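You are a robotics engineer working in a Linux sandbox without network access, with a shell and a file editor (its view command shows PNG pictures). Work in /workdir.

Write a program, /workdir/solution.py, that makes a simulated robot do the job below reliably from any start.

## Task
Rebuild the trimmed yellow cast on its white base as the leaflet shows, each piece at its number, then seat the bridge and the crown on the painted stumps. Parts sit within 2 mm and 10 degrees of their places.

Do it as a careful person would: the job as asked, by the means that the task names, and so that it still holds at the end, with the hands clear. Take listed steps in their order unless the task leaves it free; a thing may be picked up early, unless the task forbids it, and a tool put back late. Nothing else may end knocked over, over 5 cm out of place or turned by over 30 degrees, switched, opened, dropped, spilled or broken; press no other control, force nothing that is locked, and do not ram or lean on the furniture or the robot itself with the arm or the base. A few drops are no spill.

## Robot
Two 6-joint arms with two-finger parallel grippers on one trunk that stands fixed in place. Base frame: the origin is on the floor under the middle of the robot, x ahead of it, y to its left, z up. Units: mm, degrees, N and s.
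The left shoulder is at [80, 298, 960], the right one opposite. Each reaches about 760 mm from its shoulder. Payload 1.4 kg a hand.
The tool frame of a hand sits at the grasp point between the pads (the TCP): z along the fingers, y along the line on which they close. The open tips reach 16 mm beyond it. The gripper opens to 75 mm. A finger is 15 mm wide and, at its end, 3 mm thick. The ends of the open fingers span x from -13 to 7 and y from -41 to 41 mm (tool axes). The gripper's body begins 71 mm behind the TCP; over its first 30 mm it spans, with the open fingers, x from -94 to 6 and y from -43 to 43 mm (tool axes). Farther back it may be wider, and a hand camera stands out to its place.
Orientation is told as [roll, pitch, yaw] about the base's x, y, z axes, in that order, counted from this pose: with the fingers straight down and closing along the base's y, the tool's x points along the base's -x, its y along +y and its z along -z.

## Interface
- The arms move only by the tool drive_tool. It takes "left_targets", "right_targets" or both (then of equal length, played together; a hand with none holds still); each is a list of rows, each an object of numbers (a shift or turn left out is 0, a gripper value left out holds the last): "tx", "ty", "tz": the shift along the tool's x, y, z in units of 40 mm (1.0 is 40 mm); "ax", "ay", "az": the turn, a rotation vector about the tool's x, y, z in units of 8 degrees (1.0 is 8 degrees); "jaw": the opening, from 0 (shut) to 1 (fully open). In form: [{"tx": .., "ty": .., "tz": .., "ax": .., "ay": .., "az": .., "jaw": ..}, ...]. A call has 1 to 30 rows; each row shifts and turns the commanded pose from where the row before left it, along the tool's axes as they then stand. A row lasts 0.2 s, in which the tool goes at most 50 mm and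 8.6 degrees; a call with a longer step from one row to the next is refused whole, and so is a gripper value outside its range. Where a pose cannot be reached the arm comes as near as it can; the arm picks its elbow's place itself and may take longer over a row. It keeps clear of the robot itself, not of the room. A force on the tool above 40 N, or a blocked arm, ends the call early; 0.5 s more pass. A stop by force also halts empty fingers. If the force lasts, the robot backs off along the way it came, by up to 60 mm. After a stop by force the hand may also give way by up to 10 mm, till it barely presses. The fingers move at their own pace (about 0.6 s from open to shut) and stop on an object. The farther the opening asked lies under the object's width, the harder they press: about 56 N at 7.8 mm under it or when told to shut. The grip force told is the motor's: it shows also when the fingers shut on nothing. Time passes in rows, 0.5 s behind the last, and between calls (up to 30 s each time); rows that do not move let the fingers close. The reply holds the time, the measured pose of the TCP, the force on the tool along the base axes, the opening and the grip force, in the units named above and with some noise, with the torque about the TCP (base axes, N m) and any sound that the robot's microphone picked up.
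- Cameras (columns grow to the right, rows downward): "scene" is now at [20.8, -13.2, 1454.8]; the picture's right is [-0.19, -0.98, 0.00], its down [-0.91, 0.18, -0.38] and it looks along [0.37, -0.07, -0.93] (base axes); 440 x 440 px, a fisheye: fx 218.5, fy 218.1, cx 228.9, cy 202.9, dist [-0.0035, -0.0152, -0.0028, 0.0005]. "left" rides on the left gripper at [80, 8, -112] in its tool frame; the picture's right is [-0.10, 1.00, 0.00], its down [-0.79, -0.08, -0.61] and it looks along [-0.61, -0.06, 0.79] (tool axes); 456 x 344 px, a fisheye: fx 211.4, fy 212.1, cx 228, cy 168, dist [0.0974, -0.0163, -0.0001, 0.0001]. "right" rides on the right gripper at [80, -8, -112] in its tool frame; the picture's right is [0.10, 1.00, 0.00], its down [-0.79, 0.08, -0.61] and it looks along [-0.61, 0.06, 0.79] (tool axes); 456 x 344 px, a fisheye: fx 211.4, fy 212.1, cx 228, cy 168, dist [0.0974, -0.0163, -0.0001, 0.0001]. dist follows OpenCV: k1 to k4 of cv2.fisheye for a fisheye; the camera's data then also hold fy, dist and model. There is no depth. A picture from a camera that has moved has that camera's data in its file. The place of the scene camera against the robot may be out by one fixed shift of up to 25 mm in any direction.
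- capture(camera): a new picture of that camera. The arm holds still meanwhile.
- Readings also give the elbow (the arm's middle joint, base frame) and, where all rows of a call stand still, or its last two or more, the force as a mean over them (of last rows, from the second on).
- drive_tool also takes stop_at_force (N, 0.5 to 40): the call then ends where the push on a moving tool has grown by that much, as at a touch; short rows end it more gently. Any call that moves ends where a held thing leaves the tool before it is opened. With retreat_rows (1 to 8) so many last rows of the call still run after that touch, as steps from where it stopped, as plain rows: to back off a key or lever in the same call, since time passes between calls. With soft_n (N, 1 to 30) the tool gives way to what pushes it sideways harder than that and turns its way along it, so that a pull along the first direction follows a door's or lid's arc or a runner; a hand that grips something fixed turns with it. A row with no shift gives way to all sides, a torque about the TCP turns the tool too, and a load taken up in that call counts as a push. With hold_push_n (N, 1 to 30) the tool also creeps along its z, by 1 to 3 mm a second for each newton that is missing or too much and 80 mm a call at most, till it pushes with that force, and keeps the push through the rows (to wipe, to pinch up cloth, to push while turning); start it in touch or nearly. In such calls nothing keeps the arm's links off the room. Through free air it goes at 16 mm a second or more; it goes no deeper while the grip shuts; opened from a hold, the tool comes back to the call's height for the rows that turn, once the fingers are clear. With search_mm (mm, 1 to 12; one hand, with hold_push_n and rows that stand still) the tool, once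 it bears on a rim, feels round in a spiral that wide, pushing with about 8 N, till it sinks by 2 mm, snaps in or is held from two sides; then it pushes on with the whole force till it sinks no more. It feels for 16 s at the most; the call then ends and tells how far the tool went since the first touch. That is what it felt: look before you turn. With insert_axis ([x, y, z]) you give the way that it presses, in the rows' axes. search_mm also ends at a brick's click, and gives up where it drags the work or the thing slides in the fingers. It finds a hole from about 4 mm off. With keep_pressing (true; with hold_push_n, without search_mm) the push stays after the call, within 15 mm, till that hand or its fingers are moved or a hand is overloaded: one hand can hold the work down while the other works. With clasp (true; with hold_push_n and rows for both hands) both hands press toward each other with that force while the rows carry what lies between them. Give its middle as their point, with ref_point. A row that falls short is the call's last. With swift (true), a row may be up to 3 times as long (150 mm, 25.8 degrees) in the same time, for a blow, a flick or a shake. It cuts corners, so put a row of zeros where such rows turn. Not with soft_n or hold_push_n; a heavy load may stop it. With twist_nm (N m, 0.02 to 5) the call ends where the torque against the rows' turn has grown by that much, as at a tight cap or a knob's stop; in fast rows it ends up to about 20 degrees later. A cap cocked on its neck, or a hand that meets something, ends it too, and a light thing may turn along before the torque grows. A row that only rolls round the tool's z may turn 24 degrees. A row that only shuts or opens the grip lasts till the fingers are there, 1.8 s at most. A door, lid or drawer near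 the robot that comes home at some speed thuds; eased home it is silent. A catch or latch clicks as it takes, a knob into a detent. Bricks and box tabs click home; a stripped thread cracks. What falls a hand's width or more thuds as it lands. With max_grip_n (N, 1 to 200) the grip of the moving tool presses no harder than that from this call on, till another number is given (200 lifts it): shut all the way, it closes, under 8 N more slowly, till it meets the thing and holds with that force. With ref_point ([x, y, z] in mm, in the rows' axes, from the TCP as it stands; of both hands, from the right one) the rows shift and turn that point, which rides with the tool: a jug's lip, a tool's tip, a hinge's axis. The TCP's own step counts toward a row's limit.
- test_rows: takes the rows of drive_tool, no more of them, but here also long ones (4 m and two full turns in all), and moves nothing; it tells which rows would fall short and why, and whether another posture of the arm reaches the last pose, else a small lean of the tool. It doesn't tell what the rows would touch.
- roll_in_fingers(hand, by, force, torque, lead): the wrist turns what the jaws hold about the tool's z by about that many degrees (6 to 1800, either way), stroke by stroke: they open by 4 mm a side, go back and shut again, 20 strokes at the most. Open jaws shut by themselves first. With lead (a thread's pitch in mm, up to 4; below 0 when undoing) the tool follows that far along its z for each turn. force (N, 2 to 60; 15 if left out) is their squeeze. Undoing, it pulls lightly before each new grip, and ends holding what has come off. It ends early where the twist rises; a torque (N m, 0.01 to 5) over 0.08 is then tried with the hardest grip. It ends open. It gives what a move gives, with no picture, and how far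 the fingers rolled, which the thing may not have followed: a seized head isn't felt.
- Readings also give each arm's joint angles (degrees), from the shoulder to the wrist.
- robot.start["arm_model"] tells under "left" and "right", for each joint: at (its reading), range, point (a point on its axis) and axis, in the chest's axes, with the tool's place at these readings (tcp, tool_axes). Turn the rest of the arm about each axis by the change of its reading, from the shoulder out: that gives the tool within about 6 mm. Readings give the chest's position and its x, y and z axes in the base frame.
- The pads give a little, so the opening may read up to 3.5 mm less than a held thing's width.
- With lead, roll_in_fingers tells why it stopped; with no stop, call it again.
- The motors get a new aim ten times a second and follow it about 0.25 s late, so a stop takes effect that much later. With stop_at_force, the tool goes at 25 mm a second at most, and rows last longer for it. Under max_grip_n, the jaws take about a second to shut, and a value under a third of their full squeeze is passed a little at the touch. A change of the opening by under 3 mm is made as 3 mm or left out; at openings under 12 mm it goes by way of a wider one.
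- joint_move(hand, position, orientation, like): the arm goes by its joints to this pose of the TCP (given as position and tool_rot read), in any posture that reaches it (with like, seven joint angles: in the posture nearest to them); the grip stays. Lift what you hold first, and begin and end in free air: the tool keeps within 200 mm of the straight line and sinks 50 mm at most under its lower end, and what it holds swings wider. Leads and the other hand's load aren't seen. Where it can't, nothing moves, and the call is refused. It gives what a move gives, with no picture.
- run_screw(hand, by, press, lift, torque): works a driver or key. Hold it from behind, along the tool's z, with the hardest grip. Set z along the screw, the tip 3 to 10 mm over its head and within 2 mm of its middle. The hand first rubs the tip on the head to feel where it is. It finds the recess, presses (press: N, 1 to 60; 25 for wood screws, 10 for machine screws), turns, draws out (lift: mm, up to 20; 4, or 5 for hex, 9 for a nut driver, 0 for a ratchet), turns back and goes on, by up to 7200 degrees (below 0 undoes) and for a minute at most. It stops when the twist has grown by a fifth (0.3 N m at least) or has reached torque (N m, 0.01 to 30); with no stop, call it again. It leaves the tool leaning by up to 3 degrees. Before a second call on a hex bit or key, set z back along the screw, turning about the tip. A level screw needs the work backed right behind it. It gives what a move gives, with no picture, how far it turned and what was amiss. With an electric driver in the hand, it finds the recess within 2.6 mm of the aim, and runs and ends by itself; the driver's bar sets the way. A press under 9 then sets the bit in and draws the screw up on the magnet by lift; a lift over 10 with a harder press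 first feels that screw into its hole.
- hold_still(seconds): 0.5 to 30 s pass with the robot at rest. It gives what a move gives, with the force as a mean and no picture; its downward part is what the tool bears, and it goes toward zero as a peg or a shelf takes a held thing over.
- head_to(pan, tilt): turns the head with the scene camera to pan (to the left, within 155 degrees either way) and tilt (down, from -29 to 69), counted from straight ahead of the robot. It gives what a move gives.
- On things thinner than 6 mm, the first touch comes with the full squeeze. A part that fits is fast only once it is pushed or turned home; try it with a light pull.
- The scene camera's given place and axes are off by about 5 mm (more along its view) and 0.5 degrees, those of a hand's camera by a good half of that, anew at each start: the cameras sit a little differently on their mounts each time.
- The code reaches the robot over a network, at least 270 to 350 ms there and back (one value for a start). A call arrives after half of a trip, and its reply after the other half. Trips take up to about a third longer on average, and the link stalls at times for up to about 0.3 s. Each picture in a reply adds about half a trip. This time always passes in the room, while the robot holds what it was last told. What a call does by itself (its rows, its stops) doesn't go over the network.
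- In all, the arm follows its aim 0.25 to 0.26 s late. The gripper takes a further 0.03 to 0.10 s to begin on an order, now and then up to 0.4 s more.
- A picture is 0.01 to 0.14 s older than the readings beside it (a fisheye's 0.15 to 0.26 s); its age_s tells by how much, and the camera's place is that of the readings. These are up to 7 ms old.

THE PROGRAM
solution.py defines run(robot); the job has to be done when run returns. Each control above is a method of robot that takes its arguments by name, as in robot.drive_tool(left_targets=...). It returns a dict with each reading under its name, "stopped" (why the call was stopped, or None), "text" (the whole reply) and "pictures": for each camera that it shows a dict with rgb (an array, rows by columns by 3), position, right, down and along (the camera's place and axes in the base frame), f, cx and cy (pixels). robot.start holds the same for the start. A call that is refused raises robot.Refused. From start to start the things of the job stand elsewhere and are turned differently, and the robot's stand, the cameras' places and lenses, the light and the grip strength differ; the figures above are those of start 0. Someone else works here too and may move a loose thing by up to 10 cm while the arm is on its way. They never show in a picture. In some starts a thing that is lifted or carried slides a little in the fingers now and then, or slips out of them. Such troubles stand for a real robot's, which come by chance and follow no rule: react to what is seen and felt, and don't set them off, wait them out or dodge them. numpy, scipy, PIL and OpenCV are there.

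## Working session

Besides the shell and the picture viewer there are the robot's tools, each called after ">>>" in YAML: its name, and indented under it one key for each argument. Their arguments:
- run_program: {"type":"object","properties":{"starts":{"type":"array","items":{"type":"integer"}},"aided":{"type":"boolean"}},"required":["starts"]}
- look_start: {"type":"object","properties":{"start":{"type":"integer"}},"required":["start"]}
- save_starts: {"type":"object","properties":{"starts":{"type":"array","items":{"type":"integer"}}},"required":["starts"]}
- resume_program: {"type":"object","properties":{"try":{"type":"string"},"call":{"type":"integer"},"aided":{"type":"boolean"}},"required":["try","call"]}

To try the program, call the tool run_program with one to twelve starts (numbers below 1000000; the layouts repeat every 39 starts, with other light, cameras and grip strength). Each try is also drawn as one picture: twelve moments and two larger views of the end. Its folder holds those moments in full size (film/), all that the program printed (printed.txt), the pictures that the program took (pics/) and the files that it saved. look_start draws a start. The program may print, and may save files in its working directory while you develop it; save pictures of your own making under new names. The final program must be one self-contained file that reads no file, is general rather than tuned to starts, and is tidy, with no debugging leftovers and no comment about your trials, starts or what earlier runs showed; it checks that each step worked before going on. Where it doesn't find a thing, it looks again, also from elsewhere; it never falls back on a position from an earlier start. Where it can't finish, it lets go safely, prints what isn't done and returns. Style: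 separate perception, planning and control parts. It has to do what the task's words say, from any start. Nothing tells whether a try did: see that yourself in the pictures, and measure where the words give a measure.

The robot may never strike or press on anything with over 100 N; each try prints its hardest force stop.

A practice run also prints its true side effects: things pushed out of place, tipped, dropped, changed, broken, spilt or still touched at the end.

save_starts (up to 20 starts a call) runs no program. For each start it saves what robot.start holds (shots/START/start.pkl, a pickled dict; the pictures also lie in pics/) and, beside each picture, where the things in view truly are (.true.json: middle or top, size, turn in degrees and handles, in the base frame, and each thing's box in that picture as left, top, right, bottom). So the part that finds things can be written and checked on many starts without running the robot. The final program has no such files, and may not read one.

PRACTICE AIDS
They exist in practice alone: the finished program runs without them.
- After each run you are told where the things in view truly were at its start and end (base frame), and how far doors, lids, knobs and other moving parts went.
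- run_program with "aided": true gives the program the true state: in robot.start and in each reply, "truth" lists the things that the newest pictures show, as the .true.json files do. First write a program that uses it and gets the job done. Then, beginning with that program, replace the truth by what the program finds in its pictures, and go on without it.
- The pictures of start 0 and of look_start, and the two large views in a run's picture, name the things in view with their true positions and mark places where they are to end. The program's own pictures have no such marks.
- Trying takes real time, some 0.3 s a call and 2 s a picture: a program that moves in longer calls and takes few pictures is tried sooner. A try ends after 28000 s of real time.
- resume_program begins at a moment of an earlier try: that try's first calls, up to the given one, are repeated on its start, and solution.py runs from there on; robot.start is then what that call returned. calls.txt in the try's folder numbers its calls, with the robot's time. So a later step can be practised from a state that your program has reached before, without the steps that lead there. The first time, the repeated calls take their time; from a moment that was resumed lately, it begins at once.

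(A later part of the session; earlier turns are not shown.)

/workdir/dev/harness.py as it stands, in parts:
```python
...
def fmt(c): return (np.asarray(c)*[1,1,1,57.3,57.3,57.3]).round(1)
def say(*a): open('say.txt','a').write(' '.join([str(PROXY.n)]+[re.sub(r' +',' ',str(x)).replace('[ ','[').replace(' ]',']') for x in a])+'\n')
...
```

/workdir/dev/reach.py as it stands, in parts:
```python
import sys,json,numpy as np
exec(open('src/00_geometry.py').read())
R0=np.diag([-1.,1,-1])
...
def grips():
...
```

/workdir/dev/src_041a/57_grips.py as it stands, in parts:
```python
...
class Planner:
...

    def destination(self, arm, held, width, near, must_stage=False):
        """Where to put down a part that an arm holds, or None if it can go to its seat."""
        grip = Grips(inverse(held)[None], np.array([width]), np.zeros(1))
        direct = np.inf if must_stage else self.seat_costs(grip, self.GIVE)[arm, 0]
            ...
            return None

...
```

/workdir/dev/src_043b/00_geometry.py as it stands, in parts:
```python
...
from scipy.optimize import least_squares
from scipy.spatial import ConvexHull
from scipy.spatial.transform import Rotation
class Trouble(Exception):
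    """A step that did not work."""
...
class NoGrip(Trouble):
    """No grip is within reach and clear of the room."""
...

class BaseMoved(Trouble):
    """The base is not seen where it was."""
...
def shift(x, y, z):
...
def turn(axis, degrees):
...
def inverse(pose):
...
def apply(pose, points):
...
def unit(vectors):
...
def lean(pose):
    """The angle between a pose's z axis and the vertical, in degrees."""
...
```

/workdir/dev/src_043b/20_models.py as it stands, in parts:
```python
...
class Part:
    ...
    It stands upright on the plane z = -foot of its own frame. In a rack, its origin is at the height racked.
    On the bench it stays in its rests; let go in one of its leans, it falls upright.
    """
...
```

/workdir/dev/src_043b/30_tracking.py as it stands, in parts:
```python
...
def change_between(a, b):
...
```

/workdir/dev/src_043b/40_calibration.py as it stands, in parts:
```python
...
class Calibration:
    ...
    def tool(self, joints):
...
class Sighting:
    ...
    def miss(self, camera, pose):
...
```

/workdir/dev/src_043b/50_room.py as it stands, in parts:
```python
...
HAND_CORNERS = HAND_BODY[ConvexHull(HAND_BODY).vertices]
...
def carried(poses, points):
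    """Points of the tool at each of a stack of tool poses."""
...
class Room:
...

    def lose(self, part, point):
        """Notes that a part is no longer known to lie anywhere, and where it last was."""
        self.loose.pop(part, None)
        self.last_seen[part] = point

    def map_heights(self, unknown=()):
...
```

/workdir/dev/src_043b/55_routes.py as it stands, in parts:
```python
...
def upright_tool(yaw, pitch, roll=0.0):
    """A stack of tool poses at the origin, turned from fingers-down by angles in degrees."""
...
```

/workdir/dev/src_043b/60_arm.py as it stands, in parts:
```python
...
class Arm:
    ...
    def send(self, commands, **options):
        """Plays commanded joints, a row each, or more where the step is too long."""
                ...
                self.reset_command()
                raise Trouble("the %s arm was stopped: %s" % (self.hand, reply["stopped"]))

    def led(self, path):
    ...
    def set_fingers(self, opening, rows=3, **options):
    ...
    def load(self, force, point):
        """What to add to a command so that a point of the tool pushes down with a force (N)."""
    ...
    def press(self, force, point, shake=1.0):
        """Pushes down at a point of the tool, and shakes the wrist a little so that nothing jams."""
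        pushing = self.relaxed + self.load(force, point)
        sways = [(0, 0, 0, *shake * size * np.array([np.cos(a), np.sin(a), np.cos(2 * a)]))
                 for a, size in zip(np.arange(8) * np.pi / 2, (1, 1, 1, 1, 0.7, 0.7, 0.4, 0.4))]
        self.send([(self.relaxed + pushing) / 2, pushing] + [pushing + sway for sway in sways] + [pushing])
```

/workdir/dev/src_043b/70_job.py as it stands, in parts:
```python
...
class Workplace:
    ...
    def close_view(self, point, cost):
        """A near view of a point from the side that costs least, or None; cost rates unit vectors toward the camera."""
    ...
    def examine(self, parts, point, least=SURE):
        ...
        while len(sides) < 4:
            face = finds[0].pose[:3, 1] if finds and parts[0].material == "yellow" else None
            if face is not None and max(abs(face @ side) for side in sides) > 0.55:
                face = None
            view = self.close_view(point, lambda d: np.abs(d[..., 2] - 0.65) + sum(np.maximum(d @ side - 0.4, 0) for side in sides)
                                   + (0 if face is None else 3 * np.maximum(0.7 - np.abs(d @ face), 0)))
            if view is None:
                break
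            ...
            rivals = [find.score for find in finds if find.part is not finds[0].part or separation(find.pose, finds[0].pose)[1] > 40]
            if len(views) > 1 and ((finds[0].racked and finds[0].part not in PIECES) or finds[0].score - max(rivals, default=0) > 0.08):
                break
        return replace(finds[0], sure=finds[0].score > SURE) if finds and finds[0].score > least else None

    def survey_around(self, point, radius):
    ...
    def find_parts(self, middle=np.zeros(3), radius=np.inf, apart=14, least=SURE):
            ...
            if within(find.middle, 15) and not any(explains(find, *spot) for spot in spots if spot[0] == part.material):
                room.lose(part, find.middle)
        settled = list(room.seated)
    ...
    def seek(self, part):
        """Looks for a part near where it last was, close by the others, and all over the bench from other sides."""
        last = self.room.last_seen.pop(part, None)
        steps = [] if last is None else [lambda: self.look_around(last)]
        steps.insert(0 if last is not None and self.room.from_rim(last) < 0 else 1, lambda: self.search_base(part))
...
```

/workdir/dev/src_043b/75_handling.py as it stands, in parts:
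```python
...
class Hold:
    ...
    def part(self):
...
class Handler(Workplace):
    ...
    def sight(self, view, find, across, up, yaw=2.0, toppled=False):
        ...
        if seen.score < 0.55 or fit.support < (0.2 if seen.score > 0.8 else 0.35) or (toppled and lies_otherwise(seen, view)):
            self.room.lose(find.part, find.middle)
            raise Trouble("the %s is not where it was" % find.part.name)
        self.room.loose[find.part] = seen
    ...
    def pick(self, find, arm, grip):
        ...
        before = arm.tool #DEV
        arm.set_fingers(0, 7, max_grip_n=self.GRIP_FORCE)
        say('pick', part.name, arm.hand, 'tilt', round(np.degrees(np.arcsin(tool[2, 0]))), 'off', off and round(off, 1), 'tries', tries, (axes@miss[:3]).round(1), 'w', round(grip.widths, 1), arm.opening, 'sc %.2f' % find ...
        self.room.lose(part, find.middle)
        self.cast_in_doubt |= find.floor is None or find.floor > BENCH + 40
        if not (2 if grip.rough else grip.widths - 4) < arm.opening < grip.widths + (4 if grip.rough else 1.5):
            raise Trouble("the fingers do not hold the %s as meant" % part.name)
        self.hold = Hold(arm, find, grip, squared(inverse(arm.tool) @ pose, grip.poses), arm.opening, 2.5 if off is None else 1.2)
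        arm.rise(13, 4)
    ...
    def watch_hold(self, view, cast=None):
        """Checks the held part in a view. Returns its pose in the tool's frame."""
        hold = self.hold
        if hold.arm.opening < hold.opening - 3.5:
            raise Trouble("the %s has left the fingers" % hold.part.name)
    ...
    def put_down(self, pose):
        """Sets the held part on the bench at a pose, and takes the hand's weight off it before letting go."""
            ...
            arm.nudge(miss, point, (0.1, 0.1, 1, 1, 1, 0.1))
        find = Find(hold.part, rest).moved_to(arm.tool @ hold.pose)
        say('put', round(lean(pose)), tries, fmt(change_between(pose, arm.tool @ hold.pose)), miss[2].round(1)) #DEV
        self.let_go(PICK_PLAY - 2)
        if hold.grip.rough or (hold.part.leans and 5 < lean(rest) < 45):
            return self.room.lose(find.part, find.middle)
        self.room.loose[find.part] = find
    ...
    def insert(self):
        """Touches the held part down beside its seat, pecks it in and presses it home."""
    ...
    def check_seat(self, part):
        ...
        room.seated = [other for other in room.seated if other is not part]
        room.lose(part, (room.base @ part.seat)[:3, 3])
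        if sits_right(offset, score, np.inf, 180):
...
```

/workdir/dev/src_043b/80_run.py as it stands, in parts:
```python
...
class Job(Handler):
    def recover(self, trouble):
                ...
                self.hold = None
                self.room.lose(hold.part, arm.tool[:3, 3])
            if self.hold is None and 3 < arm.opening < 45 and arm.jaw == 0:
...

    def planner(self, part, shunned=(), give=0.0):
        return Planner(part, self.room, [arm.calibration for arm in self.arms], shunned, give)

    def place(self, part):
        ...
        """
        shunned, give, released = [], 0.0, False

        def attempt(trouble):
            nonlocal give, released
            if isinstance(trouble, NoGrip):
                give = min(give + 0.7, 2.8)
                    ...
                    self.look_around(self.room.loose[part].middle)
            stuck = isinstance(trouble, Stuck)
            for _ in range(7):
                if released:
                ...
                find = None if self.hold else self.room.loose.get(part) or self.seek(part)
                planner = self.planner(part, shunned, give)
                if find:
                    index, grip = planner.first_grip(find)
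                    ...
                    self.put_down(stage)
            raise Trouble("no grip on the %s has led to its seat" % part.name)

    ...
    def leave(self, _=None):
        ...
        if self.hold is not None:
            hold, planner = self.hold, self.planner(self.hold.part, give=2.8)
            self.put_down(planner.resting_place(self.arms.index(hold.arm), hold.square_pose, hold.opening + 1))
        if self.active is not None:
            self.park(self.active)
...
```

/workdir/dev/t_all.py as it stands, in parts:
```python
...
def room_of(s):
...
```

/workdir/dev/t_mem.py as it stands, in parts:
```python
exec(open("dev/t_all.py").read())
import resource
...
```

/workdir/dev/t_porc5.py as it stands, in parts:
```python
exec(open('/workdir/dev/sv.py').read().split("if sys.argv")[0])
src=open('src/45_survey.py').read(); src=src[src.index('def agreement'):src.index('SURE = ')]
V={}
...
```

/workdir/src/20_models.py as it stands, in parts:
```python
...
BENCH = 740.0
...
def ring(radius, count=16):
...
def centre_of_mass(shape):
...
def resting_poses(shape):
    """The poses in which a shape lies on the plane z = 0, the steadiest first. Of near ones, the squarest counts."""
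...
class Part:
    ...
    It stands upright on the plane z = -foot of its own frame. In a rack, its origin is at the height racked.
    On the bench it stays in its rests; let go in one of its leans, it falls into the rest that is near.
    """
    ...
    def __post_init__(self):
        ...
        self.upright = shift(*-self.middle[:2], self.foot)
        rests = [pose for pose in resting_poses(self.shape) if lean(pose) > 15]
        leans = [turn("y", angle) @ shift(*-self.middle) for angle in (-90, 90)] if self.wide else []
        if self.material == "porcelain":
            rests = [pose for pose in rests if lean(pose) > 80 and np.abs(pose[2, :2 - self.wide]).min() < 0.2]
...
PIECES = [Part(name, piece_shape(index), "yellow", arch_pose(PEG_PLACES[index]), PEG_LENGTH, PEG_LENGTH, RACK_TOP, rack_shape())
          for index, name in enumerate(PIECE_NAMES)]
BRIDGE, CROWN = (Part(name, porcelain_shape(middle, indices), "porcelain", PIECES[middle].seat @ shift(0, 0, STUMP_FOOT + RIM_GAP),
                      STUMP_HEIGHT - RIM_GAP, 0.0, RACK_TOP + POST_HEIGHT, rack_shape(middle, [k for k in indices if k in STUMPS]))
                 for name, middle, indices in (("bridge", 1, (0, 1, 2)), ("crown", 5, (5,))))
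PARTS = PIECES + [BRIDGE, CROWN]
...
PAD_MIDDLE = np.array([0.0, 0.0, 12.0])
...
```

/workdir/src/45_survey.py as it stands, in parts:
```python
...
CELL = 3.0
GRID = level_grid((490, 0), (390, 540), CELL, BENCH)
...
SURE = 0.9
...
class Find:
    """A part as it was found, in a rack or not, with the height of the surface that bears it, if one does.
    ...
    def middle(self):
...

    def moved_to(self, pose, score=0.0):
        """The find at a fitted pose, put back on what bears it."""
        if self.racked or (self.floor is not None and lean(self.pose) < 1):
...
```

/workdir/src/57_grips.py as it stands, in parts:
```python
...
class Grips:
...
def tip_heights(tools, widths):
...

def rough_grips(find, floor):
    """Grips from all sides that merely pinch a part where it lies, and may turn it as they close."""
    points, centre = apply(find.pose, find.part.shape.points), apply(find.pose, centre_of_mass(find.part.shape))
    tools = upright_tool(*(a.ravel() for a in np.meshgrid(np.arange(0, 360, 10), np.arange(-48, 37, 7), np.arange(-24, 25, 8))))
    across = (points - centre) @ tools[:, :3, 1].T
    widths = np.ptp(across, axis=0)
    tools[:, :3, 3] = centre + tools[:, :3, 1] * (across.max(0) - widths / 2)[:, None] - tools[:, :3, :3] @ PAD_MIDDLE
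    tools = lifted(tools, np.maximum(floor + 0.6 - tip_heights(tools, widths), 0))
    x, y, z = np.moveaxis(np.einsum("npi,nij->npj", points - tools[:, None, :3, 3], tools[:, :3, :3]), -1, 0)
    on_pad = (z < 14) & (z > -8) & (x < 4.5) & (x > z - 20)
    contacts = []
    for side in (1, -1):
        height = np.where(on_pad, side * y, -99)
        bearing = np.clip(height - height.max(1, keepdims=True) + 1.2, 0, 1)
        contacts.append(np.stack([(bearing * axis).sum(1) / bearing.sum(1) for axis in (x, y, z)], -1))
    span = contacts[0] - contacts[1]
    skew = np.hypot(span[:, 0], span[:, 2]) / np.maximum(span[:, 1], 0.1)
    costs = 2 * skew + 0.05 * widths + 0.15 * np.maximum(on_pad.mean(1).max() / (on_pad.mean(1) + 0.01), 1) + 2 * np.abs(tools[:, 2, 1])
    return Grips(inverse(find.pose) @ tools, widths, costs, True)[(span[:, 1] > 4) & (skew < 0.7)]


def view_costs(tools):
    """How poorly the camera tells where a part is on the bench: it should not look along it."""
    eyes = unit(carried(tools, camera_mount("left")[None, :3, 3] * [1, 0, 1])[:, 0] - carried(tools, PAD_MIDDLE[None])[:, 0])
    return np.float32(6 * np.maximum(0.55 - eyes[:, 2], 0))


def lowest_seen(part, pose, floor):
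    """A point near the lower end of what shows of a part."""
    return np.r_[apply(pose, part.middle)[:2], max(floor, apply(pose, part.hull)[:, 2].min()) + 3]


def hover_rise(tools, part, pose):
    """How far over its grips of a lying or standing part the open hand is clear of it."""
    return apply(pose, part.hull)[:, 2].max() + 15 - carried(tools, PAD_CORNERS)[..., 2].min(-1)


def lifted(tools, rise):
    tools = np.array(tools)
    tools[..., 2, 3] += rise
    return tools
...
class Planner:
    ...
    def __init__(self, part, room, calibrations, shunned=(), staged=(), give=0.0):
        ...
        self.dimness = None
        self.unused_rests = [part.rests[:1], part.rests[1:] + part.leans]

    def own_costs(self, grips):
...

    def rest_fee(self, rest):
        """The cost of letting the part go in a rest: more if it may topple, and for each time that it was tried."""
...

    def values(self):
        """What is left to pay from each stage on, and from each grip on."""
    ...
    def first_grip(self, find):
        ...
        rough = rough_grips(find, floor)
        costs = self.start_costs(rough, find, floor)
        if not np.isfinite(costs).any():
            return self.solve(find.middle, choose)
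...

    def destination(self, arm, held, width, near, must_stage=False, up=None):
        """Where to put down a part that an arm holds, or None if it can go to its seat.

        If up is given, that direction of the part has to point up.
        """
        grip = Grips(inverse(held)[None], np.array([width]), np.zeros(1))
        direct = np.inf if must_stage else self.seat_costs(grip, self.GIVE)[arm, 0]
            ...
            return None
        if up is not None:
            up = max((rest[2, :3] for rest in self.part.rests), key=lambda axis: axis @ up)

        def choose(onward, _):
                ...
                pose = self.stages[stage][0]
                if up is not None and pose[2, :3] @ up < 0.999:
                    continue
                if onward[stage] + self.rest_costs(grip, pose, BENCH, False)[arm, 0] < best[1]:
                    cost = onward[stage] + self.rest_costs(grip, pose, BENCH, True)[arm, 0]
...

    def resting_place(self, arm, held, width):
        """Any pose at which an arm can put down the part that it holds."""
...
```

```bash
cd /workdir && python - <<'E'
import sys; sys.path.insert(0,'dev'); from ed import *
sub('00_geometry','''class BaseMoved(Trouble):''','''class Blocked(Trouble):
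    """The arm could not follow its command."""


class BaseMoved(Trouble):''')
sub('20_models','''let go in one of its leans, it falls into the rest that is near.''','''let go in one of its leans, it falls upright.''',
'''        rests = [pose for pose in resting_poses(self.shape) if lean(pose) > 15]
        leans = [turn("y", angle) @ shift(*-self.middle) for angle in (-90, 90)] if self.wide else []
''','''        rests, leans = [pose for pose in resting_poses(self.shape) if lean(pose) > 15], []
''')
sub('50_room','''    def lose(self, part, point):
        """Notes that a part is no longer known to lie anywhere, and where it last was."""
        self.loose.pop(part, None)
        self.last_seen[part] = point
''','''    def lose(self, part, pose):
        """Notes that a part is no longer known to lie anywhere, and the pose that it last had."""
        self.loose.pop(part, None)
        self.last_seen[part] = pose
''')
sub('70_job','room.lose(part, find.middle)','room.lose(part, find.pose)',
'''        last = self.room.last_seen.pop(part, None)
''','''        last = self.room.last_seen[part][:3, 3] if part in self.room.last_seen else None
''',
'''            face = finds[0].pose[:3, 1] if finds and parts[0].material == "yellow" else None
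            if face is not None and max(abs(face @ side) for side in sides) > 0.55:
                face = None
            view = self.close_view(point, lambda d: np.abs(d[..., 2] - 0.65) + sum(np.maximum(d @ side - 0.4, 0) for side in sides)
                                   + (0 if face is None else 3 * np.maximum(0.7 - np.abs(d @ face), 0)))
''','''            faces = finds[0].unseen_faces(sides) if finds else []
            view = self.close_view(point, lambda d: np.abs(d[..., 2] - 0.65) + sum(np.maximum(d @ side - 0.4, 0) for side in sides)
                                   + (3 * np.maximum(0.7 - np.max([d @ face for face in faces], 0), 0) if faces else 0))
''',
'''            if len(views) > 1 and ((finds[0].racked and finds[0].part not in PIECES) or finds[0].score - max(rivals, default=0) > 0.08):
                break
        return replace(finds[0], sure=finds[0].score > SURE) if finds and finds[0].score > least else None
''','''            plain = finds[0].score - max(rivals, default=0) > 0.08
            if len(views) > 1 and (plain if finds[0].part in PIECES else finds[0].racked or (plain and not finds[0].unseen_faces(sides))):
                break
        if not finds or finds[0].score < least:
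            return None
        return replace(finds[0], sure=finds[0].score > SURE).turned_like(self.room.last_seen.get(finds[0].part))
''')
sub('45_survey','''    def moved_to(self, pose, score=0.0):
''','''    def unseen_faces(self, sides):
        """The directions from which its number or its hollow shows, unless it was seen from such a side already."""
        faces = [self.pose[:3, 1], -self.pose[:3, 1]] if self.part in PIECES else [-self.pose[:3, 2]] * int(lean(self.pose) > 45)
        return [] if any(face @ side > 0.55 for face in faces for side in sides) else faces

    def turned_like(self, pose):
        """The find, or for a loose crown, which looks alike both ways round, the one of them that is nearer to a pose."""
        reverse = self.part is CROWN and not self.racked and pose is not None and np.sum(self.pose[:3, :2] * pose[:3, :2]) < 0
        return replace(self, pose=self.pose @ turn("z", 180 * reverse))

    def moved_to(self, pose, score=0.0):
''')
sub('75_handling','''            self.room.lose(find.part, find.middle)
            raise Trouble("the %s is not where''','''            self.room.lose(find.part, find.pose)
            raise Trouble("the %s is not where''',
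'''            self.room.lose(find.part, find.middle)
            raise Trouble("the fingers do not get down''','''            self.room.lose(find.part, find.pose)
            raise Trouble("the fingers do not get down''',
'return self.room.lose(find.part, find.middle)','return self.room.lose(find.part, arm_pose)',
'room.lose(part, (room.base @ part.seat)[:3, 3])','room.lose(part, room.base @ part.seat)',
'''        arm.set_fingers(0, 7, max_grip_n=self.GRIP_FORCE)
        say('pick', part.name, arm.hand, 'tilt', round(np.degrees(np.arcsin(tool[2, 0]))), 'off', off and round(off, 1), 'tries', tries, (axes@miss[:3]).round(1), 'w', round(grip.widths, 1), arm.opening, 'sc %.2f' % find.score, 'sank', fmt(change_between(before, arm.tool))[:3]) #DEV
        self.room.lose(part, find.middle)
        self.cast_in_doubt |= find.floor is None or find.floor > BENCH + 40
        if not (2 if grip.rough else grip.widths - 4) < arm.opening < grip.widths + (4 if grip.rough else 1.5):
            raise Trouble("the fingers do not hold the %s as meant" % part.name)
''','''        self.room.lose(part, find.pose)
        self.cast_in_doubt |= find.floor is None or find.floor > BENCH + 40
        for force, rows, excess in ((5.0, 7, 5.0), (self.GRIP_FORCE, 3, 4.0 if grip.rough else 1.5)):
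            light = arm.opening #DEV
            arm.set_fingers(0, rows, max_grip_n=force)
            if not (2 if grip.rough else grip.widths - 4) < arm.opening < grip.widths + excess:
                say('miss', part.name, 'w', round(grip.widths, 1), light, arm.opening, force) #DEV
                raise Trouble("the fingers do not hold the %s as meant" % part.name)
        say('pick', part.name, arm.hand, 'R' * grip.rough, 'tilt', round(np.degrees(np.arcsin(tool[2, 0]))), 'off', off and round(off, 1), 'tries', tries, (axes@miss[:3]).round(1), 'w', round(grip.widths, 1), light, arm.opening, 'F', arm.reply[arm.hand + '_grip_force'], 'sc %.2f' % find.score, 'sank', fmt(change_between(before, arm.tool))[:3]) #DEV
''',
'''        find = Find(hold.part, rest).moved_to(arm.tool @ hold.pose)
        say('put', round(lean(pose)), tries,''','''        reached = arm.tool @ hold.pose
        say('put', round(lean(pose)), pose[2, :2].round(1), tries,''',
'''            return self.room.lose(find.part, arm_pose)
        self.room.loose[find.part] = find
''','''            return self.room.lose(hold.part, reached)
        find = self.room.loose[hold.part] = Find(hold.part, rest).moved_to(reached)
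''')
sub('60_arm','''                raise Trouble("the %s arm was stopped: %s" % (self.hand, reply["stopped"]))
''','''                kind = Blocked if "blocked" in reply["stopped"] else Trouble
                raise kind("the %s arm was stopped: %s" % (self.hand, reply["stopped"]))
''',
'''        pushing = self.relaxed + self.load(force, point)
''','''        load = self.load(force, point)
        pushing = self.relaxed + load * min(1, 7.5 / np.abs(load).max())
''',
'''        self.send([(self.relaxed + pushing) / 2, pushing] + [pushing + sway for sway in sways] + [pushing])
''','''        with contextlib.suppress(Blocked):
            self.send([(self.relaxed + pushing) / 2, pushing] + [pushing + sway for sway in sways] + [pushing])
''')
cut('57_grips','def rough_grips','def view_costs','''def rough_grips(find, floor):
    """Grips from all sides that merely pinch a part where it lies, and may turn it as they close."""
    shape = find.part.shape
    points, centre = apply(find.pose, np.vstack([shape.points[::4], shape.corners])), apply(find.pose, centre_of_mass(shape))
    found = []
    for aside in (-4, 0, 4):
        tools = upright_tool(*(a.ravel() for a in np.meshgrid(np.arange(0, 360, 10), np.arange(-48, 37, 7), (-16, -8, 0, 8, 16))))
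        across = (points - centre) @ tools[:, :3, 1].T
        widths = np.ptp(across, axis=0)
        middles = centre + tools[:, :3, 1] * (across.max(0) - widths / 2)[:, None] + aside * np.cross(tools[:, :3, 1], (0, 0, 1))
        tools[:, :3, 3] = middles - tools[:, :3, :3] @ PAD_MIDDLE
        tools = lifted(tools, np.maximum(floor + 0.6 - tip_heights(tools, widths), -3))
        x, y, z = np.moveaxis(np.float32(points - tools[:, None, :3, 3]) @ np.float32(tools[:, :3, :3]), -1, 0)
        on_pad = (z < 13.5) & (z > -8) & (x < 4) & (x > z - 19)
        contacts = []
        for side in (1, -1):
            height = np.where(on_pad, side * y, -99)
            bearing = np.clip(height - height.max(1, keepdims=True) + 1.2, 0, 1)
            contacts.append(np.stack([(bearing * axis).sum(1) / bearing.sum(1) for axis in (x, y, z)], -1))
        span = contacts[0] - contacts[1]
        skew = np.hypot(span[:, 0], span[:, 2]) / np.maximum(span[:, 1], 0.1)
        costs = 4 * skew + 0.03 * widths + 0.5 * np.minimum(widths - span[:, 1], 4) + 2 * np.abs(tools[:, 2, 1])
        found.append([values[(span[:, 1] > 4) & (skew < 0.6)] for values in (inverse(find.pose) @ tools, widths, costs)])
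    return Grips(*map(np.concatenate, zip(*found)), True)


@functools.lru_cache(maxsize=None)
def prospects_of(part):
    """Directions of a part, and what it costs to let it go with each one up: for the fall, and for the turns still due.

    It rolls downhill into a rest. A fair grip leads on from most rests, but not where a wide piece lies on its side.
    """
    heights = np.linspace(-1, 1, 1500)
    angles = np.pi * (3 - np.sqrt(5)) * np.arange(len(heights))
    ups = np.c_[np.sqrt(1 - heights ** 2)[:, None] * np.c_[np.cos(angles), np.sin(angles)], heights]
    apart = np.degrees(np.arccos(np.clip(ups @ ups.T, -1, 1)))
    levels = (ups @ (centre_of_mass(part.shape) - part.hull).T).max(1)
    ends = np.where(apart < 8, levels, np.inf).argmin(1)
    for _ in range(6):
        ends = ends[ends]
    sideways = part.wide and part in PIECES
    turns = np.select([ups[ends, 2] > 0.6, np.abs(ups[ends, 0]) > 0.75], [0.0, 0.8], 4.0 if sideways else 0.8 + (ups[ends, 2] < -0.7))
    for _ in range(4):
        likely = (apart < 12) @ turns / (apart < 12).sum(1)
        turns = np.minimum(turns, 1 + np.where(apart[ends] < 74, likely, np.inf).min(1))
    return ups, 4 * likely + 0.1 * (levels - levels[ends])


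''')
cut('57_grips','    def rest_fee','    def values','''    def repeats(self, ups):
        """How often the part has been let go with about each of those directions of it up."""
        return sum((ups @ pose[2, :3] > 0.95 for pose in self.staged), np.zeros(ups.shape[:-1]))

    def prospects(self, ups):
        """The costs of letting the part go, and fall as it will, with those directions of it up."""
        known, costs = prospects_of(self.part)
        return costs[KDTree(known).query(ups)[1]] + self.repeats(ups)

    def clear_spots(self, near):
        """Clear spots of the bench, each with the cost of changing the grip there."""
        room_left = ndimage.distance_transform_edt(self.room.open_bench) * CELL
        for find in self.room.loose.values():
            if find.part is not self.part:
                room_left = np.minimum(room_left, np.linalg.norm(GRID[..., :2] - find.middle[:2], axis=2) - 15)
        reach = np.min([np.linalg.norm((GRID - c.kinematics.root)[..., :2], axis=2) for c in self.calibrations], 0)
        merit = np.minimum(room_left, 60) - 0.15 * np.maximum(reach - 420, 0) - 0.3 * np.maximum(290 - GRID[..., 0], 0)
        merit[room_left < 24] = -np.inf
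        spots = []
        while len(spots) < 9 and np.isfinite(merit.max()):
            cell = np.unravel_index(merit.argmax(), merit.shape)
            merit[np.linalg.norm(GRID - GRID[cell], axis=2) < 55] = -np.inf
            way = np.linalg.norm(GRID[cell] - near) + np.linalg.norm(GRID[cell] - self.room.base[:3, 3])
            spots.append((GRID[cell], self.STAGE_COST + way / 1000 + 0.01 * max(50 - room_left[cell], 0)))
        return spots

    def add_stages(self, rests, near):
        """Adds the poses of those rests on clear spots to the places for a change of grip. Some rests are apt to topple."""
        for (spot, cost), (rank, rest) in itertools.product(self.clear_spots(near), enumerate(rests)):
            cost += 0.02 * rank ** 2 + 1.5 * (lean(rest) > 135 or 15 < lean(rest) < 80) + (0.3 + 0.7 * (lean(rest) > 1)) * self.repeats(rest[2, :3])
            self.stages += [(shift(*spot) @ turn("z", yaw) @ rest, cost) for yaw in range(0, 360, 20)]
        rows = [np.float32(self.rest_costs(self.grips, pose, BENCH, False)) for pose, _ in self.stages[len(self.table):]]
        self.table = np.array(list(self.table) + rows, np.float32).reshape((-1,) + self.own.shape)
        self.checked += [False] * len(rows)
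        self.dimness = np.array([view_costs(pose @ self.grips.poses) for pose, _ in self.stages])[:, None]

''')
sub('57_grips','''        self.unused_rests = [part.rests[:1], part.rests[1:] + part.leans]
''','''        others = [rest for rest in part.rests[1:] if lean(rest) < 60 or not (part.wide and part in PIECES)]
        self.unused_rests = [part.rests[:1], part.leans + others]
''',
'''        costs = self.start_costs(rough, find, floor)
''','''        ups = np.einsum("ti,nji->tnj", upright_tool(0, np.arange(-42, 36, 7))[:, 2, :3], rough.poses[:, :3, :3])
        costs = self.start_costs(rough, find, floor) + self.prospects(ups).min(0)
''',
'''    def destination(self, arm, held, width, near, must_stage=False, up=None):
        """Where to put down a part that an arm holds, or None if it can go to its seat.

        If up is given, that direction of the part has to point up.
        """
''','''    def destination(self, arm, held, width, near, must_stage=False):
        """Where to put down a part that an arm holds, or None if it can go to its seat."""
''',
'''        if up is not None:
            up = max((rest[2, :3] for rest in self.part.rests), key=lambda axis: axis @ up)
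''','',
'''                if up is not None and pose[2, :3] @ up < 0.999:
                    continue
''','')
cut('57_grips','    def resting_place',None,'''    def dropping_place(self, arm, held, width, near):
        """A pose on the bench at which an arm can let go of a part, however it holds it, with good prospects."""
        grip = Grips(inverse(held)[None], np.array([width]), np.zeros(1))
        poses = upright_tool(*(a.ravel() for a in np.meshgrid(np.arange(0, 360, 20), np.arange(-49, 43, 7), (-16, -8, 0, 8, 16)))) @ held
        poses[:, :3, 3] = -poses[:, :3, :3] @ self.part.middle
        poses = lifted(poses, -carried(poses, self.part.hull)[..., 2].min(-1))
        tools = shift(0, 0, BENCH) @ poses @ inverse(held)
        fair = fair_grips(tools, width, BENCH - 1 - self.give) & (carried(tools, HAND_CORNERS)[..., 2].min(-1) > BENCH + 7)
        poses, options = poses[fair], []
        for spot, cost in self.clear_spots(near):
            tools = shift(*spot) @ poses @ inverse(held)
            costs = reach_costs([self.calibrations[arm]], tools, (0, 30), self.give)[0] + self.prospects(poses[:, 2, :3])
            options += zip(cost + costs + np.abs(tools[:, 2, 1]), shift(*spot) @ poses)
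        options = sorted((option for option in options if np.isfinite(option[0])), key=lambda option: option[0])
        for first in range(0, min(len(options), 600), 40):
            cost, pose = min(((cost + self.rest_costs(grip, pose, BENCH)[arm, 0], pose) for cost, pose in options[first:first + 40]),
                             key=lambda option: option[0])
            if np.isfinite(cost):
                return pose
        raise NoGrip("there is no place to put the %s down" % self.part.name)
''')
sub('00_geometry','from scipy.spatial import ConvexHull','from scipy.spatial import ConvexHull, KDTree')
sub('80_run','self.room.lose(hold.part, arm.tool[:3, 3])','self.room.lose(hold.part, arm.tool @ hold.pose)',
'''    def planner(self, part, shunned=(), give=0.0):
        return Planner(part, self.room, [arm.calibration for arm in self.arms], shunned, give)
''','''    def planner(self, part, *options):
        return Planner(part, self.room, [arm.calibration for arm in self.arms], *options)

    def carry_on(self, planner, must_stage):
        """Takes the held part to its seat, or to the bench for another grip. Returns whether it went to its seat."""
        hold = self.hold
        state = self.arms.index(hold.arm), hold.square_pose, hold.opening + 1, hold.arm.tool[:3, 3]
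        try:
            stage = planner.dropping_place(*state) if hold.grip.rough else planner.destination(*state, must_stage)
        except NoGrip:
            if not planner.give:
                raise
            stage = planner.dropping_place(*state)
        if stage is None:
            self.insert()
        else:
            planner.staged.append(stage)
            self.put_down(stage)
        return stage is None
''',
'''        shunned, give, released = [], 0.0, False

        def attempt(trouble):
            nonlocal give, released
''','''        shunned, staged, failed, give, released = [], [], [], 0.0, False

        def attempt(trouble):
            nonlocal give, released
''',
'''            stuck = isinstance(trouble, Stuck)
''','''            elif not isinstance(trouble, BaseMoved):
                failed.append(self.hold)
            stuck = isinstance(trouble, Stuck) or sum(hold is self.hold for hold in failed) > 1
''',
'''                planner = self.planner(part, shunned, give)
''','''                planner = self.planner(part, shunned, staged, give)
''')
cut('80_run','''                hold = self.hold
                stage = planner.destination(self.arms''','''            raise Trouble("no grip on the''','''                released = self.carry_on(planner, stuck and not find)
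''')
sub('80_run','''            hold, planner = self.hold, self.planner(self.hold.part, give=2.8)
            self.put_down(planner.resting_place(self.arms.index(hold.arm), hold.square_pose, hold.opening + 1))
''','''            hold, planner = self.hold, self.planner(self.hold.part, (), (), 2.8)
            self.put_down(planner.dropping_place(self.arms.index(hold.arm), hold.square_pose, hold.opening + 1, hold.arm.tool[:3, 3]))
''')
sub('75_handling','''        if hold.grip.rough or (hold.part.leans and 5 < lean(rest) < 45):
''','''        if all(rest[2, :3] @ other[2, :3] < 0.9999 for other in hold.part.rests):
''')
E
cat > dev/t_roll.py <<'E'
# plans the chain from each rest of a part, taking the outcome from the basin map
exec(open("dev/t_all.py").read())
P=PARTS[int(sys.argv[1])]
def settle(P,T):
    u=T[2,:3]; pts=P.hull-centre_of_mass(P.shape); H=lambda u:-(u@pts.T).min(-1)
    for _ in range(200):
        a=unit(np.cross(u,(0.3,0.5,0.81))); r=unit(u+0.1*(ring(1,24)@np.array([a,np.cross(u,a)]))); h=H(r)
        if h.min()>H(u)-1e-4: break
        u=r[h.argmin()]
    rest=max(P.rests,key=lambda r:r[2,:3]@u)
    return max((shift(*apply(T,P.middle)[:2],BENCH)@turn('z',y)@rest for y in range(0,360,10)),key=lambda S:np.sum(S[:3,:3]*T[:3,:3]))
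for k,rest in enumerate(P.rests):
    if len(sys.argv)>2 and k not in eval(sys.argv[2]): continue
    room=room_of(16); room.loose={}; room.seated=PARTS[:PARTS.index(P)]; T=shift(440,-190,BENCH)@turn('z',70*k)@rest; row=''; staged=[]; t=time.time()
    try:
      for it in range(6):
        f=room.loose[P]=Find(P,T); row+=' %d%s'%(lean(T),T[2,:2].round(1))
        pl=Planner(P,room,cals,(),staged); i,g=pl.first_grip(f); del room.loose[P]; tool=T@g.poses; st=(i,inverse(g.poses),g.widths,tool[:3,3])
        d=pl.dropping_place(*st) if g.rough else pl.destination(*st)
        row+=' -%s(w%.0f c%.1f t%d)->'%('R'*g.rough,g.widths,g.costs,np.degrees(np.arcsin(tool[2,0])))
        if d is None: row+=' seat'; break
        staged.append(d); row+='%d'%lean(d); T=settle(P,d) if g.rough or any(d[2,:3]@l[2,:3]>.999 for l in P.leans) else d
    except Trouble as e: row+=' NOGRIP'
    print(row,'%.0fs'%(time.time()-t),flush=True)
E
(python dev/t_roll.py 3 > /tmp/a.txt 2>&1 & python dev/t_roll.py 4 > /tmp/b.txt 2>&1; wait; cat /tmp/a.txt /tmp/b.txt | cut -c1-220)
```

```text
 0[0. 0.] -(w15 c0.2 t0)-> seat 14s
 89[ 0.9 -0.4] -R(w18 c2.3 t-19)->41 89[ 0.9 -0.4] -R(w20 c2.5 t-12)->41 89[ 0.9 -0.4] -R(w24 c2.5 t14)->40 89[ 0.9 -0.4] -R(w19 c2.5 t29)->18 89[ 0.9 -0.4] -R(w19 c2.5 t28)->18 89[ 0.9 -0.4] -R(w20 c2.4 t-19)->41 21s
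 89[-0.8 -0.6] -R(w32 c1.8 t1)->89 89[-0.8 -0.6] -R(w31 c1.2 t1)->91 89[-0.8 -0.6] -R(w31 c1.2 t1)->89 89[-0.8 -0.6] -R(w33 c1.9 t-6)->110 89[-0.8 -0.6] -R(w32 c1.9 t-6)->79 89[-0.8 -0.6] -R(w31 c1.2 t1)->91 19s
 112[ 0.  -0.9] -R(w31 c2.4 t36)->48 89[ 0.9 -0.4] -R(w24 c2.5 t14)->40 89[ 0.9 -0.4] -R(w20 c2.3 t-26)->27 89[ 0.9 -0.4] -R(w20 c2.6 t-12)->46 89[ 0.9 -0.4] -R(w24 c2.5 t-19)->41 89[ 0.9 -0.4] -R(w31 c1.4 t-13)->90 21s
 175[0.1 0.1] -R(w20 c2.8 t-26)->115 89[ 0.9 -0.4] -R(w20 c2.4 t-19)->41 89[ 0.9 -0.4] -R(w20 c2.7 t-19)->43 89[ 0.9 -0.4] -R(w20 c2.5 t-12)->41 89[ 0.9 -0.4] -R(w24 c2.5 t14)->40 89[ 0.9 -0.4] -R(w19 c2.5 t29)->18 20s
 119[-0.1  0.9] -R(w33 c2.2 t36)->117 89[-0.8 -0.6] -R(w31 c1.2 t1)->89 89[-0.8 -0.6] -R(w31 c1.2 t1)->91 89[-0.8 -0.6] -R(w31 c1.2 t1)->89 89[-0.8 -0.6] -R(w32 c1.9 t-5)->79 89[-0.8 -0.6] -R(w31 c1.2 t1)->91 18s
 90[0.1 1. ] -R(w29 c2.1 t36)->41 89[-0.8 -0.6] -R(w31 c1.2 t1)->89 89[-0.8 -0.6] -R(w31 c1.2 t1)->91 89[-0.8 -0.6] -R(w31 c1.2 t1)->89 89[-0.8 -0.6] -R(w33 c1.8 t21)->110 89[-0.8 -0.6] -R(w32 c1.9 t1)->80 18s
 90[ 0. -1.] -(w30 c1.5 t-44)->0 0[0. 0.] -(w15 c0.2 t0)-> seat 8s
 48[ 0.7 -0.3] -(w15 c0.8 t11)-> seat 0s
 0[0. 0.] -(w17 c0.0 t0)->0 0[0. 0.] -(w16 c0.5 t7)-> seat 13s
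 114[-0.  -0.9] -R(w38 c1.6 t-34)->45 90[-0. -1.] -R(w39 c1.6 t-19)->40 114[-0.  -0.9] -R(w38 c2.2 t36)->40 90[-0. -1.] -R(w39 c1.7 t28)->36 90[-0. -1.] -R(w39 c1.6 t-19)->40 114[-0.  -0.9] -R(w39 c2.0 t22)->49 18s
 171[-0.1 -0.1] -R(w38 c1.6 t-12)->145 114[-0.  -0.9] -R(w39 c2.0 t-27)->49 114[-0.  -0.9] -R(w38 c1.6 t29)->43 90[-0. -1.] -(w38 c1.7 t-44)->0 0[0. 0.] -(w16 c0.5 t7)-> seat 15s
 90[-0.9 -0.4] -R(w25 c3.0 t-13)->42 38[-0.6 -0.3] -(w17 c0.2 t-17)->0 0[0. 0.] -(w16 c0.5 t7)-> seat 3s
 113[0.  0.9] -R(w39 c2.2 t15)->165 171[-0.1 -0.1] -R(w38 c1.7 t7)->122 114[-0.  -0.9] -R(w39 c2.0 t29)->48 90[-0. -1.] -(w38 c1.7 t-44)->0 0[0. 0.] -(w16 c0.5 t7)-> seat 16s
 38[-0.6 -0.3] -(w17 c0.9 t-3)->0 0[0. 0.] -(w16 c0.5 t7)-> seat 3s
 90[0. 1.] -R(w38 c3.1 t36)->40 114[-0.  -0.9] -R(w39 c1.7 t-26)->46 114[-0.  -0.9] -R(w38 c2.2 t36)->47 114[-0.  -0.9] -R(w38 c2.1 t-34)->49 90[-0. -1.] -(w38 c1.7 t-44)->0 0[0. 0.] -(w16 c0.5 t7)-> seat 20s
 90[-0. -1.] -(w38 c1.7 t-44)->0 0[0. 0.] -(w16 c0.5 t7)-> seat 7s
```

```bash
cd /workdir && ls && wc -l src/*.py && ls runs | tail -15
```

```text
dev
pics
runs
shots
solution.py
src
start0
   182 src/00_geometry.py
    83 src/10_kinematics.py
   250 src/20_models.py
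   269 src/30_tracking.py
    94 src/35_finding.py
    91 src/40_calibration.py
   347 src/45_survey.py
    73 src/47_following.py
   118 src/50_room.py
    99 src/55_routes.py
   413 src/57_grips.py
   210 src/60_arm.py
   277 src/70_job.py
   393 src/75_handling.py
   165 src/80_run.py
  3064 total
041_start19
041_start3
041_start9
042_start9
043_start10
043_start11
043_start14
043_start16
043_start17
043_start18
043_start2
043_start4
043_start5
043_start6
043_start9
```

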